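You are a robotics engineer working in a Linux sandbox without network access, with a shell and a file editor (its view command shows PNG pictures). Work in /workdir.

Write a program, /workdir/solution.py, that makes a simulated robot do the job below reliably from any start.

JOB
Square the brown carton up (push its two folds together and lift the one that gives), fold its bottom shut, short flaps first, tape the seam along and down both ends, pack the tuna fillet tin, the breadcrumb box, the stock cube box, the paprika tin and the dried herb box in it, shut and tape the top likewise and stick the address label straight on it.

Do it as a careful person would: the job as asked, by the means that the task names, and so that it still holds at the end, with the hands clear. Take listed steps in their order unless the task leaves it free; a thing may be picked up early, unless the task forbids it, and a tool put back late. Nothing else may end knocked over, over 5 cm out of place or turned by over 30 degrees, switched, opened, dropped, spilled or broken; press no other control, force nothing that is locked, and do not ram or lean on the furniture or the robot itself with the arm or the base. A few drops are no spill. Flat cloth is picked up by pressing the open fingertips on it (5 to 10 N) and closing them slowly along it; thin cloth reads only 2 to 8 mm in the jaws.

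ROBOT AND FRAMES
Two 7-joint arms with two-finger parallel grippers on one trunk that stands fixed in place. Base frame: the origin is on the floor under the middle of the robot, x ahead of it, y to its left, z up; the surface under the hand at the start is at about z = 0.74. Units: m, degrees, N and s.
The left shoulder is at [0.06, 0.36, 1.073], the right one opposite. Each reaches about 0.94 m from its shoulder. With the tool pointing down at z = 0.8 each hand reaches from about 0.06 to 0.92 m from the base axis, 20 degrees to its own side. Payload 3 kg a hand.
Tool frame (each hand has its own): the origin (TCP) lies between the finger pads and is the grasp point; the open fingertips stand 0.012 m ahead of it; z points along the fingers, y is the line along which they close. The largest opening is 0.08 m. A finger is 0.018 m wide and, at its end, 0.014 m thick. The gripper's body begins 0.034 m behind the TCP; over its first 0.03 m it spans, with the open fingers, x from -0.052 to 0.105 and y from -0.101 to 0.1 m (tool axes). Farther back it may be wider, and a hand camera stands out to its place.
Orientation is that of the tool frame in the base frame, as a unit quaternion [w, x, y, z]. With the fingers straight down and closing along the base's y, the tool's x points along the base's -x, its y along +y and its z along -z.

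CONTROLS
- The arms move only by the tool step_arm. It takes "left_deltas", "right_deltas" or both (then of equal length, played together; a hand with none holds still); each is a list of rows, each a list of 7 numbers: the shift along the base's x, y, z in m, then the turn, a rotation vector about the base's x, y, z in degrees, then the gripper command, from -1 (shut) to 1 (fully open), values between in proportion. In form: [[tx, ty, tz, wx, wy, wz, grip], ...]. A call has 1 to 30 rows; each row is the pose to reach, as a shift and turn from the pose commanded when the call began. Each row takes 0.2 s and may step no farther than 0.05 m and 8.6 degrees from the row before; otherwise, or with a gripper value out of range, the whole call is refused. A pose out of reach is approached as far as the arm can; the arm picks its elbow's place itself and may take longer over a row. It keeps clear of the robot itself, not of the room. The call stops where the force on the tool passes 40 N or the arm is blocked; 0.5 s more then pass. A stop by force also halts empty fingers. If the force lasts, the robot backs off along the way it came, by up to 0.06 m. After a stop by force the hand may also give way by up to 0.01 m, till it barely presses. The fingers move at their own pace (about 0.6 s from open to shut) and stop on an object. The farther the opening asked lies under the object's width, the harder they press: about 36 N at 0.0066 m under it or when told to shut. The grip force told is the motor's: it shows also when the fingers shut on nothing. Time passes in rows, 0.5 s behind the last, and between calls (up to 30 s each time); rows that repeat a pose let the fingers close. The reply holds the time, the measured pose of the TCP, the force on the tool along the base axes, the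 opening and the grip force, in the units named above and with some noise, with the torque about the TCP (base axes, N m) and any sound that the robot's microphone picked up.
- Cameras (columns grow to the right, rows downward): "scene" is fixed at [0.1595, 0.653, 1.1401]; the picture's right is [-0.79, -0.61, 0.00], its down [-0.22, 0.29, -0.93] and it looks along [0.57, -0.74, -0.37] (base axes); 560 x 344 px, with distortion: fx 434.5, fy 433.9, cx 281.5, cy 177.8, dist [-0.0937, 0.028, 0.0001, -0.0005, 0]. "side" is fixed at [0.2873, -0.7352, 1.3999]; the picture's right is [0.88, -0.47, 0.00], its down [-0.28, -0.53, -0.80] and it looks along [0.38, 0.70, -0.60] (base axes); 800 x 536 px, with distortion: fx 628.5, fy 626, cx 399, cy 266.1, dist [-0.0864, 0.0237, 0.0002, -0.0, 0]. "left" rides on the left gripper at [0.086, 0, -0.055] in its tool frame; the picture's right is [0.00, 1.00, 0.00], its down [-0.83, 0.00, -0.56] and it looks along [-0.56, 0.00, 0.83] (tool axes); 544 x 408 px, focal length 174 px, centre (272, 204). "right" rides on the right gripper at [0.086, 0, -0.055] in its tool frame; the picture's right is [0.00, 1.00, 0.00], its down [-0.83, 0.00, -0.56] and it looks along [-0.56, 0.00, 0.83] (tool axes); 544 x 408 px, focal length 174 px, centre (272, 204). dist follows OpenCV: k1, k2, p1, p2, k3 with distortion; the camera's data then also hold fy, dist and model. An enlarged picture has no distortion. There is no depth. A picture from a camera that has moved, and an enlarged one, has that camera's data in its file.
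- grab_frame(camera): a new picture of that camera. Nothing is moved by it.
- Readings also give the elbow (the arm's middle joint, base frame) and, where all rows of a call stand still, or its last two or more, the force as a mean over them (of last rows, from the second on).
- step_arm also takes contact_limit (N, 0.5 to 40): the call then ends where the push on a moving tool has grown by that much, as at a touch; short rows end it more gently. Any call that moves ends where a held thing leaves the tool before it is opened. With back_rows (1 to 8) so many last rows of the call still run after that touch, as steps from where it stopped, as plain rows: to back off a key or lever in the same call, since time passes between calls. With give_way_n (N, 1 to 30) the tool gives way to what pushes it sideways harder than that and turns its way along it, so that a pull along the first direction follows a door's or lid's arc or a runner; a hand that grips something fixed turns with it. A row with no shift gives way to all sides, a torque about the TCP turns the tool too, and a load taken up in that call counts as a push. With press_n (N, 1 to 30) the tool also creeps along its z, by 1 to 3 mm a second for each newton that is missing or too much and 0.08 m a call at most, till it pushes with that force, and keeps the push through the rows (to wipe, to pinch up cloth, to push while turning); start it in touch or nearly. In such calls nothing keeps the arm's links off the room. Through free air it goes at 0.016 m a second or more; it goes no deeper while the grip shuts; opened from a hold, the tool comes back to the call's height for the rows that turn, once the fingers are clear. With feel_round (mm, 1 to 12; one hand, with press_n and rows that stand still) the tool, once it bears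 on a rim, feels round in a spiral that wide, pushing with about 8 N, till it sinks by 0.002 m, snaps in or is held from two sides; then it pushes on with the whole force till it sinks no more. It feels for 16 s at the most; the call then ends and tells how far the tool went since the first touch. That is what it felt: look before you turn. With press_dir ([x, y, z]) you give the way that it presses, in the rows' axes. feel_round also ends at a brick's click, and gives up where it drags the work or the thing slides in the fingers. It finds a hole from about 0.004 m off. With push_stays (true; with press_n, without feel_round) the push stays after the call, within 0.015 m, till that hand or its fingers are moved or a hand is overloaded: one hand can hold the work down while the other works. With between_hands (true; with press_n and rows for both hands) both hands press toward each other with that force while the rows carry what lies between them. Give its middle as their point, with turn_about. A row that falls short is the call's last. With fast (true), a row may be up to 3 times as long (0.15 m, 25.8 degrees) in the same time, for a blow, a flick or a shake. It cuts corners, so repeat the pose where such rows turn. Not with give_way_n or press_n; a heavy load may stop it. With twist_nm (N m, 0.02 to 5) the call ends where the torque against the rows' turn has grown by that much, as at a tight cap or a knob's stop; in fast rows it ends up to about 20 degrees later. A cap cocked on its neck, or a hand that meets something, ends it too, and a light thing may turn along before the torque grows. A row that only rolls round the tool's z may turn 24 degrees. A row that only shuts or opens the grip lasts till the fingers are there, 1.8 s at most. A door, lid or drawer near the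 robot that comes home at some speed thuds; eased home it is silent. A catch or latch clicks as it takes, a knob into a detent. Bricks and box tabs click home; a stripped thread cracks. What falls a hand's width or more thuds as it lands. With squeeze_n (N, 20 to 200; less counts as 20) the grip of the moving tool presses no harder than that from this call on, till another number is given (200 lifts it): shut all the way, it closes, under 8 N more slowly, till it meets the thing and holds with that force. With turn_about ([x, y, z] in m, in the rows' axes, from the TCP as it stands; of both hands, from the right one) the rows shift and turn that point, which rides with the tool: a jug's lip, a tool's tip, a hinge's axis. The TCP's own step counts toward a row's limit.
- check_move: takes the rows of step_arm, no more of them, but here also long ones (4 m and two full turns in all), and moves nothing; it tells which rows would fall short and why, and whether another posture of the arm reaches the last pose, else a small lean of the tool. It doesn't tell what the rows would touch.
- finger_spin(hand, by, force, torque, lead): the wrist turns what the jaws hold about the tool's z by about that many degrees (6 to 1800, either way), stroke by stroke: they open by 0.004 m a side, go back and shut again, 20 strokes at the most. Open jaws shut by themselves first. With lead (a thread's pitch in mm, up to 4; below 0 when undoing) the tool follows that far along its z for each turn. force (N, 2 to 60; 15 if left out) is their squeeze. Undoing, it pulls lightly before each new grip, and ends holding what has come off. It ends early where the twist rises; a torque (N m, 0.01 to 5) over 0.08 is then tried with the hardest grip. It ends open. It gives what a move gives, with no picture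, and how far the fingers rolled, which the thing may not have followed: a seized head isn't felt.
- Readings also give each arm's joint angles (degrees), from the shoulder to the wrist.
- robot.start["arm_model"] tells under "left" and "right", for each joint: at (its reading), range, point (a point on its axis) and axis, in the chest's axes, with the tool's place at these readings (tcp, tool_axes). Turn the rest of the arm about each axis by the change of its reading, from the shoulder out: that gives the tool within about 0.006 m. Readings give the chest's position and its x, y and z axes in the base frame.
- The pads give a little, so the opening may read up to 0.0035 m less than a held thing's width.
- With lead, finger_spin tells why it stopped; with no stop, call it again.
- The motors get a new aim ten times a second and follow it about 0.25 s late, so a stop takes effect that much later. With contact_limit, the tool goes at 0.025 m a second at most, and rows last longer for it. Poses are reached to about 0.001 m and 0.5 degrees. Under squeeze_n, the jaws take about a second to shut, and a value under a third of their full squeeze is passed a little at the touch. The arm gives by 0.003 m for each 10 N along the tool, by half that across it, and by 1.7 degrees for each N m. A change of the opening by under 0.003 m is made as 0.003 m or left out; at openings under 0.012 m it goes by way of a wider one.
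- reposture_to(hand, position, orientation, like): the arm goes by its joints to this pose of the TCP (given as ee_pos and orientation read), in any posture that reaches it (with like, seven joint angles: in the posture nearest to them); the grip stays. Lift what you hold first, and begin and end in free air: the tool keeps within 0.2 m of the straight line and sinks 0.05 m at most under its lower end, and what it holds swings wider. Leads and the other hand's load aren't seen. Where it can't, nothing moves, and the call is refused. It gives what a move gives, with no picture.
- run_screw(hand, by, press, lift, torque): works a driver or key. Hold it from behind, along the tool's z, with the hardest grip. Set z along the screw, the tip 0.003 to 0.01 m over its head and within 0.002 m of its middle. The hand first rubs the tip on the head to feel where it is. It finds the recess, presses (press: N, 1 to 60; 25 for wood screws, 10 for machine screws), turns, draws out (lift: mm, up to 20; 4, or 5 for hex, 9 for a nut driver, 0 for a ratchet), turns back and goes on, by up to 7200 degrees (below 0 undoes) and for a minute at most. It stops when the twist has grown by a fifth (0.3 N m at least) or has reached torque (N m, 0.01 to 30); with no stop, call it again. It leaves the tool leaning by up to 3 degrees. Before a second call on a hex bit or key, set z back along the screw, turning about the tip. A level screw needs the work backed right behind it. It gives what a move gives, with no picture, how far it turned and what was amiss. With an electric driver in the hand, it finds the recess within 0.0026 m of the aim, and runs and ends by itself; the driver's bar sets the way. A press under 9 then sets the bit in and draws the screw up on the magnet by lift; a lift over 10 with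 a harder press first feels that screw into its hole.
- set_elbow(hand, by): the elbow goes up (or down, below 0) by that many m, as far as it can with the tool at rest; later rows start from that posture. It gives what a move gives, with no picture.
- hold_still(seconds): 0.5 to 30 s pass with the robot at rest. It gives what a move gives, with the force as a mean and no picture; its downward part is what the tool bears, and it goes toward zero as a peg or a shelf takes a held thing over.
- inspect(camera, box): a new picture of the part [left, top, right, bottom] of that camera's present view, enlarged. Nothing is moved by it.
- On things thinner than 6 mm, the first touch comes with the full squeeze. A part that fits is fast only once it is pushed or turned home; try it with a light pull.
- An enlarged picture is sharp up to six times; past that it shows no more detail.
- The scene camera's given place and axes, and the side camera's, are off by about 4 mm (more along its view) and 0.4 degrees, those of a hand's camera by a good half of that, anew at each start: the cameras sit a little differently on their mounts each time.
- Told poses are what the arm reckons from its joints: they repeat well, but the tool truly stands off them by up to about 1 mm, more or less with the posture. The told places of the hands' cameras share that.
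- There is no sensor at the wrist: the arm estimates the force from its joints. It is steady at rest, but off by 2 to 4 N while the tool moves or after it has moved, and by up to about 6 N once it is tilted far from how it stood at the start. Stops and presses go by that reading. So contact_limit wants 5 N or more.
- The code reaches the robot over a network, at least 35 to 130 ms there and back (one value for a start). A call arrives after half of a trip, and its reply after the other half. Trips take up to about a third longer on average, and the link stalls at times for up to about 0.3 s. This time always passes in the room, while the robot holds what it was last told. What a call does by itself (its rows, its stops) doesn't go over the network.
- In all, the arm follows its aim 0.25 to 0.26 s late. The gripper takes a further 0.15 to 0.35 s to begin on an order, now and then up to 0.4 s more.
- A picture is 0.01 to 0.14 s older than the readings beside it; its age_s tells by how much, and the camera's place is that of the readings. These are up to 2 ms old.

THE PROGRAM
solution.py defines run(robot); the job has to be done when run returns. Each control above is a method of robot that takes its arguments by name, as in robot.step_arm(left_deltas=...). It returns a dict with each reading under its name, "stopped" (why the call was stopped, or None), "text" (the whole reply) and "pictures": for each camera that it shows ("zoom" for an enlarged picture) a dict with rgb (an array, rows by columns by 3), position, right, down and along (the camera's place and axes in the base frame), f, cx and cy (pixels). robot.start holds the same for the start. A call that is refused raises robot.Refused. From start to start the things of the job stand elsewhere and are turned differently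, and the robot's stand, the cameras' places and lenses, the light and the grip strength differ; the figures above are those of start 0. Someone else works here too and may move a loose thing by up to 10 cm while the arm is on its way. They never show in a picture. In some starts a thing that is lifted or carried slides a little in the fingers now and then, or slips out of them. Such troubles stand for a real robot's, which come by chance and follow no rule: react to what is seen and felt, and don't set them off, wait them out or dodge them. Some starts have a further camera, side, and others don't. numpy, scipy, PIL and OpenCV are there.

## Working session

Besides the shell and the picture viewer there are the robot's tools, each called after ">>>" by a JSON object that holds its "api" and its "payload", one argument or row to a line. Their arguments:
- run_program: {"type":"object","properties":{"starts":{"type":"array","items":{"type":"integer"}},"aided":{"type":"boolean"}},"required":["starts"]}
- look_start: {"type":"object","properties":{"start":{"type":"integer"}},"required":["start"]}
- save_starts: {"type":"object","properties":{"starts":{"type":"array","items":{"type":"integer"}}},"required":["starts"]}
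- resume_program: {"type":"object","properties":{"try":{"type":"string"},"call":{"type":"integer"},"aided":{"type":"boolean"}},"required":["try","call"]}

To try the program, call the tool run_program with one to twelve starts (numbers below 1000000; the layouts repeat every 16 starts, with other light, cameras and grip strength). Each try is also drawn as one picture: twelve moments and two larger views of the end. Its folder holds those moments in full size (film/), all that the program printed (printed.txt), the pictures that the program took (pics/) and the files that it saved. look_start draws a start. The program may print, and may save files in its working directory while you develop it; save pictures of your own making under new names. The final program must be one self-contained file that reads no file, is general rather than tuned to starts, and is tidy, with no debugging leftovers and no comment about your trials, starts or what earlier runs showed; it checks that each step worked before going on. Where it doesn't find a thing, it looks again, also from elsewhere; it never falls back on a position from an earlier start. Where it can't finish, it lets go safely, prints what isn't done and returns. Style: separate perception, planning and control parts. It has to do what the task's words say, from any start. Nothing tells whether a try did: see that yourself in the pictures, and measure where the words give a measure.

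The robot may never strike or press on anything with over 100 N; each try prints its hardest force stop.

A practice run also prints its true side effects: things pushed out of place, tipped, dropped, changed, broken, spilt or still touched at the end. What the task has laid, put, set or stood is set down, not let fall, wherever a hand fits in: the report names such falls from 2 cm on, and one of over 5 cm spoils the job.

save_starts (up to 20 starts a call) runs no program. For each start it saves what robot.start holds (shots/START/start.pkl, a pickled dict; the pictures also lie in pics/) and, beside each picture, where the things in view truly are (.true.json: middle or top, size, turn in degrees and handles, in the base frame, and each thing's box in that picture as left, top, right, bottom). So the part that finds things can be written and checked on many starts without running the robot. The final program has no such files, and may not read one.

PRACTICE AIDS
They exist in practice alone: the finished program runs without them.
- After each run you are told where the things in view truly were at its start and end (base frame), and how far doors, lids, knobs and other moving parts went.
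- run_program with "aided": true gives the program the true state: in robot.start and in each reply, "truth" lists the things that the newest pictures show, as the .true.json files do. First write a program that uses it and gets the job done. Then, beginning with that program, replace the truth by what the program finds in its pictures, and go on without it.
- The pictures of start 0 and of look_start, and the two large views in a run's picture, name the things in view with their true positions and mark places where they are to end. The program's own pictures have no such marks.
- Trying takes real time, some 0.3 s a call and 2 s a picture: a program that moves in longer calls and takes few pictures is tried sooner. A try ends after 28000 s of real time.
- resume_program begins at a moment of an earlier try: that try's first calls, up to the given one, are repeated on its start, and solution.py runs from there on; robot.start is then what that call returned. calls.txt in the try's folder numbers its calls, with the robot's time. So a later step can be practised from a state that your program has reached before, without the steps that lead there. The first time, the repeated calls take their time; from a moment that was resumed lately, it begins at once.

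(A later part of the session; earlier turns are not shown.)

```bash
cd /workdir && wc -l src/*.py && cat src/e_job.py
```

```text
  210 src/a_geometry.py
  477 src/b_perception.py
  476 src/c_planning.py
  174 src/d_control.py
  629 src/e_job.py
 1966 total


# =============================================================================
# The job
# =============================================================================

class Job:
    """The steps of the job. Each begins with a look, so that it can be tried again."""

    def __init__(self, robot):
        self.arms = Arms(robot)
        self.eyes = Eyes(self.arms)
        self.mat = self.carton = self.views = self.label = self.clutter = None
        self.gun = self.gun_home = self.seat = self.hanging = None
        self.goods = dict.fromkeys(GOODS)       # those still to be packed, as last seen
        self.taped = False                      # whether the upper flaps are

    def steps(self):
        return [("look the bench over", self.survey),
                ("square the carton up", self.square_up),
                ("stand the carton on end", self.stand_up),
                ("fold the bottom's short flaps", self.fold_short_flaps),
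                ("shut and tape the bottom", self.seal),
                ("turn the carton over", self.turn_over),
                ("spread the top's long flaps", self.open_top),
                *((f"pack the {name}", partial(self.pack, name)) for name in GOODS),
                ("fold the top's short flaps", self.fold_short_flaps),
                ("shut and tape the top", self.seal),
                ("lay the label on the carton", self.lay_label),
                ("press the label down", self.press_label)]

    # ---- looking --------------------------------------------------------------------------------

    def survey(self):
        for y in (-0.3, -0.5, -0.15):
            self.arms.travel({"left": above("left", 0.6, y + 0.45), "right": above("right", 0.6, y)})
            views = [self.eyes.wide(hand) for hand in HANDS]
            self.mat = find_mat(views[1])
            if self.mat is not None:
                break
        expect(self.mat is not None, "the mat is not to be seen")
        self.arms.travel({hand: beside(hand, work_spot(self.mat)) for hand in HANDS})
        views += [self.eyes.zoom(hand, mat_box(self.mat).corners(), 0.025) for hand in HANDS]
        self.eyes.mounts, self.mat = calibrate_mounts(views, HANDS * 2, self.mat)
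        self.clutter = Clutter(self.mat)
        self.look_for_gun()
        expect(self.look_at_goods("label"), "the label is not to be seen")

    def search(self, hand, places, reach, find):
        """Look at the bench round each place in turn, until the thing is found."""
        for x, y in places:
            self.arms.travel({hand: above(hand, min(x - 0.04, 0.68), y)})
            found = find(self.eyes.zoom(hand, Box(np.array([x, y, TABLE + 0.04]), 0, (*reach, 0.08)).corners()))
            if found is not None:
                return found
        return None

    def look_for_gun(self):
        places = [(0.7, self.mat[1] - offset) for offset in (0.33, 0.22, 0.42, 0.1)]
        gun = self.search("right", places, (0.42, 0.3), find_gun)
        expect(gun, "the tape gun is not to be seen")
        self.gun = gun

    def look_at_goods(self, wanted):
        """Note where the goods, the label and the clutter are; gives the wanted thing, if it shows from anywhere."""
        def note(view):
            found = {name: find_good(view, name, name == wanted) for name in self.goods}
            self.goods.update({name: box for name, box in found.items() if box})
            found["label"] = find_label(view, LABEL_HEIGHT)
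            self.label = found["label"] or self.label
            if self.label:
                carton = carton_boxes(self.carton) if self.carton and not self.carton.lying else []
                self.clutter.update(view, [*filter(None, self.goods.values()), *label_boxes(self.label), mat_box(self.mat), *carton])
            return found[wanted]

        places = [(x, self.mat[1] + offset) for x, offset in ((0.73, 0.35), (0.66, 0.28), (0.73, 0.48), (0.6, 0.45))]
        return self.search("left", places, (0.44, 0.44), note)

    def obstacles(self, but=None):
        goods = [box for name, box in self.goods.items() if box and name != but]
        return [self.clutter, *gun_boxes(self.gun), *label_boxes(self.label), *goods]

    def locate(self, guess, unsure=(), hands=HANDS, skew_spread=3, others=()):
        """Find the carton, which has about this shape or one of the others, from beside it."""
        for margin, aside in ((0.06 if others else 0.008, 0), (0.1, 0), (0.1, -0.06)):
            self.arms.move_both({hand: beside(hand, guess.centre + X * aside) for hand in hands})
            self.views = [self.eyes.zoom(hand, carton_strokes(guess)[:, 0], margin) for hand in hands]
            carton, support = max((find_carton(self.views, shape, self.mat, unsure, skew_spread) for shape in (guess, *others)),
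                                  key=lambda found: found[1])
            if support > 0.55 and np.linalg.norm(carton.centre - guess.centre) < margin + 0.03:
                break
        if "left" in hands:
            self.arms.shift("left", Y * 0.1)
        expect(support > 0.55, "the carton is not to be seen as it should be")
        self.carton = carton
        return carton

    def locate_flat(self):
        for x, margin in ((0.62, 0.045), (0.56, 0.12), (0.68, 0.12)):
            self.arms.travel({"right": above("right", x, self.mat[1])})
            views = [self.eyes.zoom("right", mat_box(self.mat).corners(), margin)]
            guess = place_carton(views, Carton(*self.mat[:2], -90, FLAT_SKEW, lying=True), self.mat, 60)
            self.carton, support = fit_carton(views, guess, 0.1, 0.1)
            if support > 0.5:
                return self.carton
        raise Stalled("the flat carton is not to be seen")

    # ---- squaring up ----------------------------------------------------------------------------

    def square_up(self):
        if self.carton and self.carton.skew > 62:
            return
        goal = plan_squaring(self.mat, self.obstacles())
        merit = partial(squaring_merit, mat=self.mat, obstacles=self.obstacles())
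        for slides in range(6):
            flat = self.locate_flat()
            near = np.linalg.norm(flat.centre - goal.centre) < 0.015 and abs(flat.yaw - goal.yaw) < 2.5 + 0.5 * slides
            if near and merit(flat) > merit(goal) - 0.003 * (1 + slides):
                break
            self.slide_flat(flat, goal)
        else:
            raise Stalled("the flat carton does not slide into place")
        arms, path = self.arms, Squaring(flat)
        apart = path.both(FLAT_SKEW, -0.013)
        arms.travel({hand: shifted(pose, Z * 0.012) for hand, pose in apart.items()})
        arms.move_both(apart, path.both(FLAT_SKEW, 0.016), step=0.004, rest=2)
        arms.move_both(*(path.both(angle, 0.016) for angle in (4, 6, 8, 10, 13, 16, 20)), step=0.003)
        expect(-arms.force("left") @ flat.along > 12, "the fold does not rise")
        arms.move_both(*(path.both(angle, np.interp(angle, (66, 72), (0.004, 0.002)), np.interp(angle, (66, 84), (0, 0.005)))
                         for angle in range(24, 85, 6)), step=0.01, rest=1)
        arms.shift("left", Z * 0.003 - flat.along * 0.012, Z * 0.1 - flat.along * 0.05)
        arms.travel({"left": beside("left", flat.centre + Y * 0.1)})
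        # Card springs back, so the folds are bent well past square.
        arms.move("right", *(path.right(angle, 0, np.interp(angle, (100, 125), (0.005, 0.007)))
                             for angle in (*range(90, 130, 6), 134)), step=0.015, rest=1)
        arms.move("right", *(path.right(angle, 0, np.interp(angle, (100, 125), (-0.003, 0.005)))
                             for angle in range(128, 73, -6)), step=0.015, rest=1)
        arms.shift("right", flat.along * 0.03 + Z * 0.05, flat.along * 0.03 + Z * 0.15)
        expect(self.locate(path.result(76), skew_spread=8).skew > 62, "the carton does not stay open")

    def slide_flat(self, flat, goal):
        arms = self.arms
        arms.travel({"right": Pose(at_height(flat.centre, MAT + 0.028), down(flat.yaw + 90), OPEN)})
        arms.move("right", Pose(), press_n=6, rest=8)
        arms.move("right", *sliding(flat, goal, self.mat, arms.aim["right"].point[2]), press_n=6, step=0.01, turn=2)
        arms.shift("right", Z * 0.1)

    def stand_up(self):
        """Take the carton by a flap and stand it on the work spot."""
        arms, carton = self.arms, self.carton
        goal = Carton(*work_spot(self.mat)[:2], 6, carton.skew, on_flaps=True)
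        if np.linalg.norm(carton.centre - goal.centre) < 0.025 and abs(carton.yaw - goal.yaw) < 10:
            return
        grasp = pinch(carton, upper_hinge(carton), 60) if carton.lying else standing(carton)
        back = -grasp.frame[:, 2]
        under = np.cross(grasp.frame[:, 2], carton.along) * carton.lying
        arms.travel({"left": beside("left", goal.centre + Y * 0.15),
                     "right": shifted(grasp, back * 0.08 + Z * 0.06)._replace(opening=OPEN)})
        arms.move("right", shifted(grasp, under * 0.015 + back * 0.05), shifted(grasp, under * 0.015))
        arms.move("right", shifted(grasp, under * 0.01)._replace(opening=0.03), grasp._replace(opening=SHUT), step=0.003, rest=3)
        try:
            expect(arms.pose("right").opening > 0.0015, "the fingers miss the flap")
            arms.move("right", *(standing_up(carton) if carton.lying else [shifted(grasp, Z * 0.04)]))
            arms.move("right", shifted(standing(goal), Z * 0.025), rest=1)
            arms.move("right", shifted(standing(goal), -Z * 0.008), step=0.004, contact_limit=8)
        finally:
            arms.grip("right", 0.04)
        arms.shift("right", Z * 0.07)
        arms.park("right")
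        self.locate(goal)

    # ---- flaps ----------------------------------------------------------------------------------

    def spread_long_flaps(self, angle):
        """Bend both long flaps outward, so that a hand has room between them."""
        def fingers(angle, radius, gap=0.0):
            return {hand: spreading(self.carton, hand, angle, radius, gap) for hand in HANDS}

        inside = fingers(0, 0.058, 0.012)
        self.arms.move_both({hand: shifted(pose, Z * 0.055) for hand, pose in inside.items()}, inside)
        self.arms.move_both(*(fingers(bend, np.interp(bend, (60, 70), (0.058, 0.05))) for bend in (*range(0, angle, 10), angle)),
                            step=0.008, rest=1)
        sprung = 0.55 * (angle - 8)
        self.arms.move_both(*(fingers(bend, 0.055) for bend in np.arange(angle - 10, sprung - 20, -10)), step=0.015)
        self.arms.move_both({hand: shifted(self.arms.aim[hand], Z * 0.08 + Y * SIDE[hand] * 0.02) for hand in HANDS})
        self.locate(self.carton.with_folds(left=-sprung, right=-sprung), HANDS)

    def open_top(self):
        self.spread_long_flaps(165)
        expect(max(self.carton.fold(hand) for hand in HANDS) < -70, "the long flaps do not stay spread")

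    def fold_short_flaps(self):
        self.locate(self.carton, WALLS)
        if max(self.carton.fold(hand) for hand in HANDS) > -25:
            self.spread_long_flaps(80)
        for name in ("near", "far"):
            carton, start = self.carton, self.carton.fold(name)
            if start > 48:
                continue
            tips = [folding_short(carton, name, angle)
                    for angle in (start, *(a for a in (5, 10, 15, 22, *range(30, 101, 10)) if a > start + 2))]
            self.arms.move("right", shifted(tips[0], Z * 0.04), shifted(tips[0], Z * 0.008), rest=2)
            self.arms.move("right", *tips, step=0.006)
            self.arms.move("right", *(folding_short(carton, name, angle) for angle in (110, 120, 125)),
                           step=0.005, rest=1, contact_limit=18)
            self.arms.move("right", *(folding_short(carton, name, angle) for angle in range(110, 49, -10)), step=0.012)
            self.arms.shift("right", Z * 0.09)
            self.locate(replace(carton.with_folds(**{name: 62}), skew=max(carton.skew, 86)), [name])
            expect(self.carton.fold(name) > 48, f"the {name} flap does not stay folded")

    def fold_long_flap(self, hand, offset=0.0):
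        carton, start = self.carton, self.carton.fold(hand)
        outward = carton.wall(hand)[1]
        behind = folding_long(carton, hand, start - 21, offset)
        self.arms.move(hand, shifted(behind, Z * 0.12 + outward * 0.06), shifted(behind, outward * 0.05), behind)
        self.arms.move(hand, *(folding_long(carton, hand, angle, offset) for angle in np.arange(90, start - 15, -10)[::-1]),
                       step=0.009, rest=1)

    def shut_long_flaps(self):
        """Fold the long flaps over the short ones; the left hand ends holding both down at the near end."""
        arms, carton = self.arms, self.carton
        if carton.fold("right") < 0:
            hold = holding_short(carton)
            arms.move("right", shifted(hold, Z * 0.1), shifted(hold, Z * 0.045))
            arms.move("right", hold, step=0.008, rest=1)
            self.fold_long_flap("left")
            arms.shift("right", Z * 0.12, Z * 0.12 - carton.across * 0.15)
        else:
            self.fold_long_flap("left")
        self.fold_long_flap("right", 0.05)
        arms.move("right", folding_long(carton, "right", 96, 0.05), step=0.004)
        arms.move("left", on_lid(carton, -0.04, 0.027, 0.002), on_lid(carton, -0.06, 0.02, 0.002, 20),
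                  on_lid(carton, -0.07, 0, 0.002, 45), step=0.01, turn=4)
        arms.move("left", on_lid(carton, -0.07, 0, -0.006, 45), step=0.004, rest=1)
        arms.shift("right", Z * 0.05 - carton.across * 0.05, Z * 0.1 - carton.across * 0.16)

    # ---- taping ---------------------------------------------------------------------------------

    def seal(self):
        self.return_gun()
        if min(self.carton.fold(hand) for hand in HANDS) < 65 or not self.looks_taped():
            self.shut_long_flaps()
            for _ in range(3):
                if self.use_gun():
                    break
                self.arms.hold_down("left", 12)
            self.arms.shift("left", (Z + Y) * 0.05, Z * 0.12 + Y * 0.12)
            self.return_gun()
            expect(self.looks_taped(), "the tape does not cover the seam and both ends")
        self.taped = True

    def use_gun(self):
        """Tape the flaps that the left hand holds down; tells whether the gun got to the end."""
        self.locate(replace(self.carton, flaps=(90,) * 4), hands=["right"])
        self.take_gun()
        try:
            self.lay_tape()
            return True
        except Stalled as trouble:
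            print(f"Trying again: {trouble}.")
            return False
        finally:
            self.put_gun_down()

    def looks_taped(self):
        carton = self.locate(replace(self.carton, flaps=(90,) * 4))
        taped = seam_is_taped(self.views, carton)
< truncated lines 275-351 >
....sign((point - carton.centre) @ carton.along) + Z * 0.012
        arms.move("right", Pose(point), Pose(point + carton.across * min((side.point - point) @ carton.across, 0)),
                  Pose(at_height(side.point, max(point[2], side.point[2])), side.frame), step=0.03)
        if self.holds_gun() and not self.gun_sits_well():
            arms.move("right", stood, step=0.005, contact_limit=8)
            arms.grip("right", 0.027)
            arms.move("right", stood, step=0.008, rest=1)
            arms.grip("right", SHUT)
        arms.move("right", side, step=GENTLE)

    def roll(self, *places, step=0.005):
        """Take the roller through these places; tells whether tape came off the roll."""
        self.arms.move("right", *(seated(rolling(self.carton, *place), self.seat) for place in places), step=step, turn=4)
        expect("thud" not in self.arms.heard, "the tape gun has slipped")
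        return "rip" in self.arms.heard

    def start_strip(self, place, inward, depth):
        """Ease the roller against the card until it lays tape or bears down firmly; gives the place to roll on from."""
        for travelled in np.arange(0, depth, 0.002):
            if self.roll(np.add(place, np.multiply(inward, travelled))):
                return np.add(place, np.multiply(inward, travelled + 0.001))
            if (self.arms.force("right") - self.hanging)[2] > 10:
                return np.add(place, np.multiply(inward, travelled - 0.001))
        raise Stalled("the tape does not take")

    def roll_along_top(self, place, until, lean):
        """Roll toward the robot, bearing down more wherever the roll falls silent."""
        silent, count = 0.0, int((place[0] - until) / 0.012) + 1
        stride = np.array([until - place[0], 0, lean - place[2]]) / count
        for _ in range(count):
            place = place + stride
            silent = 0.0 if self.roll(place, step=0.007) else silent - stride[0]
            if silent > 0.03:
                place, silent = self.start_strip(place, (0, -1, 0), 0.008), 0.0
        return place

    def lay_tape(self):
        """Up the far wall, along the seam, down the near wall, and cut."""
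        arms, carton = self.arms, self.carton
        arms.move("right", *gun_swing(carton), step=GENTLE)
        arms.move("right", alongside(carton, -0.04), alongside(carton, END + 0.03), alongside(carton, END + 0.03, 0), step=0.03)
        self.check_seat()
        self.roll((END + 0.022, -0.04, 5), step=GENTLE)
        along, _, _ = self.start_strip((END + 0.014, -0.04, 5), (-1, 0, 0), 0.022)
        self.roll((along, -0.04, 5), (along, -0.027, 5))
        if not self.roll((along, -0.009, 5)):
            along, _, _ = self.start_strip((along - 0.001, -0.009, 5), (-1, 0, 0), 0.008)
        self.roll((along, -0.007, 5), (along + 0.009, -0.002, 5))
        self.check_seat()
        self.roll((along + 0.006, 0.013, 10), (END, 0.017, 15), (END - 0.012, 0.017, 25))
        place = self.start_strip((END - 0.012, 0.015, 25), (0, -1, 0), 0.022)
        place = self.roll_along_top(place, 0.02, 25)
        side = on_lid(carton, 0.02, 0.055, 0.004)
        arms.shift("left", Z * 0.02, Z * 0.05 + carton.across * 0.1)
        arms.move("left", shifted(side, Z * 0.03 + carton.across * 0.06), side)
        arms.hold_down("left", 14)
        place = self.roll_along_top(place, -0.04, 50)
        _, height, _ = self.roll_along_top(place, 0.004 - END, 50)
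        self.roll((0.004 - END, height + 0.009, 50), (-END - 0.02, height + 0.009, 50),
                  (-END - 0.029, 0.004, 50), (-END - 0.029, -0.018, 50))
        along, _, _ = self.start_strip((-END - 0.021, -0.018, 50), (1, 0, 0), 0.024)
        if not self.roll((along, -0.012, 50), (along, -0.043, 50)):
            along, _, _ = self.start_strip((along + 0.001, -0.043, 50), (1, 0, 0), 0.008)
        for lean in range(46, 25, -4):
            self.roll((along, -0.043, lean))
            if "snap" in arms.heard:
                break
        self.roll((along - 0.035, -0.043, lean), step=0.01)

    # ---- turning over ---------------------------------------------------------------------------

    def turn_over(self):
        carton, spot = self.carton, work_spot(self.mat)
        if not carton.on_flaps:
            return
        on_end = spot + X * 0.01 + Z * (END - BOARD / 2)
        self.turn_quarter(carton.centre - carton.along * 0.03, carton.yaw, -50, on_end + Z * 0.03)
        upright = Carton(*spot[:2], 0, 180 - carton.skew)
        self.turn_quarter(on_end + [-0.024, 0, 0.04], 0, -80, upright.centre + [0.04, 0, 0.0255])
        self.carton, self.taped = upright, False
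        self.locate(upright, WALLS)

    def turn_quarter(self, start, yaw, roll, goal):
        """Clamp the long walls at one point, tip the carton away from the robot, and set that point down at the goal."""
        def raised(poses, height):
            return {hand: shifted(pose, Z * height) for hand, pose in poses.items()}

        arms, squeeze, lift = self.arms, -0.004, MAT + 0.195
        arms.move_both(raised(clamping(start, yaw, roll, 0.045), 0.08), clamping(start, yaw, roll, 0.016))
        arms.move_both(clamping(start, yaw, roll, squeeze), step=0.005, rest=1)
        expect((arms.force("left") - arms.force("right"))[1] > 6, "the hands do not meet the carton")
        arms.move_both(*(clamping(at_height(start + (goal - start) * share, lift), yaw * (1 - share), roll + 90 * share, squeeze)
                         for share in np.linspace(0, 1, 7)), clamping(goal + Z * 0.01, 0, roll + 90, squeeze), step=0.02, turn=5)
        arms.move_both(clamping(goal, 0, roll + 90, squeeze), clamping(goal, 0, roll + 90, 0.012), step=0.004)
        arms.move_both(raised(clamping(goal, 0, roll + 90, 0.047), 0.08))

    # ---- packing --------------------------------------------------------------------------------

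    def pack(self, name):
        spot, tried = work_spot(self.mat), []
        for _ in range(10):
            kind, plan = self.approach(name, tried)
            if plan and kind == "drag":
                self.drag(plan)
            elif plan:
                self.transfer(plan, kind == "pack")
                if kind == "pack" and self.shows_inside(name, plan.hand):
                    break
            elif self.shows_inside(name, "right"):
                break
            else:
                self.shove(spot[1] - 0.1 if self.carton.y > spot[1] - 0.05 else spot[1])
                tried.clear()
        else:
            raise Stalled("it does not get into the carton")
        if abs(self.carton.y - spot[1]) > 0.03:
            self.shove(spot[1])
        del self.goods[name]

    def approach(self, name, tried):
        """Hover over a thing with a move for it that has not been tried; gives its kind and poses, if there is one."""
        look_round = True
        for _ in range(6):
            if look_round:
                self.arms.park("right")
                if not self.look_at_goods(name):
                    break
            box = self.goods[name]
            kind, plan = plan_packing(name, box, self.carton, self.obstacles(but=name) + carton_boxes(self.carton), tried)
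            if plan is None:
                break
            try:
                seen = self.look_closely(name, plan)
            except Stalled:
                seen = None
            shift = np.linalg.norm(seen.centre - box.centre) if seen else 1.0
            if shift < 0.006 and seen.size == box.size:
                tried.append(plan)
                seen = replace(seen, yaw=box.yaw + wrap(seen.yaw - box.yaw, 180))
                return kind, plan._replace(grasp=carried(plan.grasp, box, seen))
            if seen is None:
                tried.append(plan)
            self.goods[name], look_round = seen or box, shift > 0.025
        return None, None

    def look_closely(self, name, plan):
        box = self.goods[name]
        self.arms.park(OTHER[plan.hand])
        self.arms.travel({plan.hand: shifted(plan.grasp, -plan.grasp.frame[:, 2] * 0.11)}, CARRY + 0.06)
        return find_good(self.eyes.zoom(plan.hand, replace(box, size=tuple(np.add(box.size, (0.05, 0.05, 0)))).corners()), name, True)

    def shows_inside(self, name, hand):
        self.arms.park(OTHER[hand])
        frame = self.arms.aim[hand].frame if self.arms.aim[hand].frame[2, 2] < -0.99 else down()
        self.arms.travel({hand: within_reach(hand, peering(self.carton, frame))}, CARRY + 0.04)
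        return lies_in(self.eyes.zoom(hand, self.carton.panels()[::3, 0], 0.04), self.carton, name)

    def shove(self, y):
        """Slide the open carton aside, to get at what lies under its flap, or back."""
        arms, path = self.arms, shoving(self.carton, y)
        arms.park("left")
        arms.travel({"right": shifted(path[0], Z * 0.045)})
        expect(not arms.move("right", path[0], step=0.004, contact_limit=10), "the hand does not fit between the flaps")
        arms.move("right", *path[1:], step=0.008)
        arms.shift("right", Z * 0.12)
        self.locate(replace(self.carton, y=y, yaw=0))

    def drag(self, plan):
        arms, (_, hand, press, release) = self.arms, plan
        arms.move(hand, shifted(press, -press.frame[:, 2] * 0.03), shifted(press, Z * 0.004))
        arms.move(hand, Pose(), press_n=5, press_dir=[0, 0, -1], rest=6)
        arms.move(hand, Pose(at_height(release.point, arms.aim[hand].point[2])), press_n=5, press_dir=[0, 0, -1], step=0.008)
        arms.shift(hand, Z * 0.01, Z * 0.01 - press.frame[:, 2] * 0.1)

    def transfer(self, plan, inside):
        """Pick a thing up and set it down, or back where it was if the way is barred."""
        arms, (_, hand, grasp, release) = self.arms, plan
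        try:
            self.pick(hand, grasp)
            self.put(hand, release, inside)
        except Stalled as trouble:
            print(f"Trying again: {trouble}.")
            if arms.aim[hand].opening == SHUT and arms.pose(hand).opening > 0.018:
                self.put(hand, grasp, False)
                self.locate(self.carton, WALLS)
            arms.back_off(hand)

    def pick(self, hand, grasp):
        arms, back = self.arms, -grasp.frame[:, 2]
        arms.move(hand, shifted(grasp, back * 0.05))
        expect(not arms.move(hand, grasp, step=0.004, contact_limit=10), "the fingers land on something")
        expect(arms.grip(hand, SHUT) > 0.018, "the fingers shut on nothing")
        arms.move(hand, Pose(grasp.point + Z * 0.01), Pose(grasp.point + Z * 0.01 + back * 0.07), step=GENTLE)

    def put(self, hand, release, inside):
        arms = self.arms
        over = Pose(at_height(release.point, max(CARRY, release.point[2] + 0.03)), release.frame)
        arms.travel({hand: shifted(over, self.carton.across * 0.16) if inside else over}, CARRY)
        arms.move(hand, over, Pose(at_height(over.point, 0.88) if inside else release.point + Z * 0.015))
        arms.move(hand, Pose(release.point), step=0.005, contact_limit=10)
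        expect(not inside or arms.pose(hand).point[2] < self.carton.lid[2], "the hand does not fit between the flaps")
        arms.grip(hand, release.opening - 0.004)
        arms.move(hand, Pose(release.point - release.frame[:, 2] * 0.11))

    # ---- label ----------------------------------------------------------------------------------

    def lay_label(self):
        if self.label is None and self.label_on_lid():
            return
        arms, carton = self.arms, self.carton
        arms.park("right")
        expect(self.look_at_goods("label"), "the label is not to be seen")
        grasp, ahead, path = label_grasp(self.label), heading(self.label.yaw), laying_label(carton)
        arms.travel({"left": shifted(grasp, Z * 0.06 - ahead * 0.08)})
        arms.move("left", shifted(grasp, -ahead * 0.04))
        arms.move("left", grasp, step=0.008, rest=1)
        arms.grip("left", SHUT)
        self.label = None
        arms.shift("left", Z * 0.01 - ahead * 0.02, Z * 0.04 - ahead * 0.05, Z * 0.1 - ahead * 0.1, step=0.006)
        arms.travel({"left": shifted(path[0], Z * 0.04 - carton.along * 0.018)}, carton.lid[2] + 0.15)
        arms.move("left", *path, step=0.005)
        arms.grip("left", 0.012)
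        arms.shift("left", -carton.along * 0.03, step=0.003)
        arms.shift("left", Z * 0.05 - carton.along * 0.06, step=0.01)
        expect(self.label_on_lid(), "the label does not lie on the carton")

    def label_on_lid(self):
        self.arms.park("left")
        for back in (0, 0.05):
            self.arms.travel({"right": above("right", self.carton.x - back, self.carton.y)})
            label = find_label(self.eyes.zoom("right", carton_strokes(self.carton)[:, 0]), self.carton.lid[2])
            if label:
                return label
        return None

    def press_label(self):
        """Dab the label down along its length; a wipe would drag the carton."""
        arms, carton = self.arms, self.carton
        for along in (0.04, 0, -0.04):
            dab = Pose(label_place(carton) + carton.along * along + Z * TIP, down(carton.yaw), 0.03)
            arms.travel({"right": shifted(dab, Z * 0.01)}, carton.lid[2] + 0.03)
            arms.move("right", shifted(dab, -Z * 0.003), step=0.004, rest=1)
        label = self.label_on_lid()
        expect(label and abs(label.yaw - carton.yaw) < 6, "the label does not lie straight on the carton")

    # ---- when a step stalls ---------------------------------------------------------------------

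    def attempt(self, title, step):
        """Try a step up to three times; tells whether it was done."""
        for tries in range(3):
            try:
                if tries:
                    self.take_stock()
                step()
                return True
            except Stalled as trouble:
                print(f"Could not {title}: {trouble}.")
                self.let_go()
        return False

    def let_go(self):
        for move, hand in product((self.arms.back_off, self.arms.park), HANDS):
            with suppress(Stalled):
                move(hand)

    def take_stock(self):
        """See how the carton was left."""
        known = self.carton
        if known and known.lying:
            upended = [Carton(*work_spot(self.mat)[:2], yaw, 75, on_flaps=True) for yaw in (-75, 0)]
            self.locate(known, skew_spread=8, others=[*upended, *(replace(known, skew=skew) for skew in range(15, 80, 15))])
        elif known and self.taped:
            self.locate(known, others=[Carton(*work_spot(self.mat)[:2], 0)] if known.on_flaps else [])
        elif known:
            self.locate(known, WALLS, others=[replace(known, flaps=(62, 30, 62, 30))])


def run(robot):
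    job = Job(robot)
    steps = job.steps()
    for index, (title, step) in enumerate(steps):
        if not job.attempt(title, step):
            print("Not done: " + "; ".join(title for title, _ in steps[index:]) + ".")
            return
    job.let_go()
    print("The carton is packed, taped and labelled.")
```

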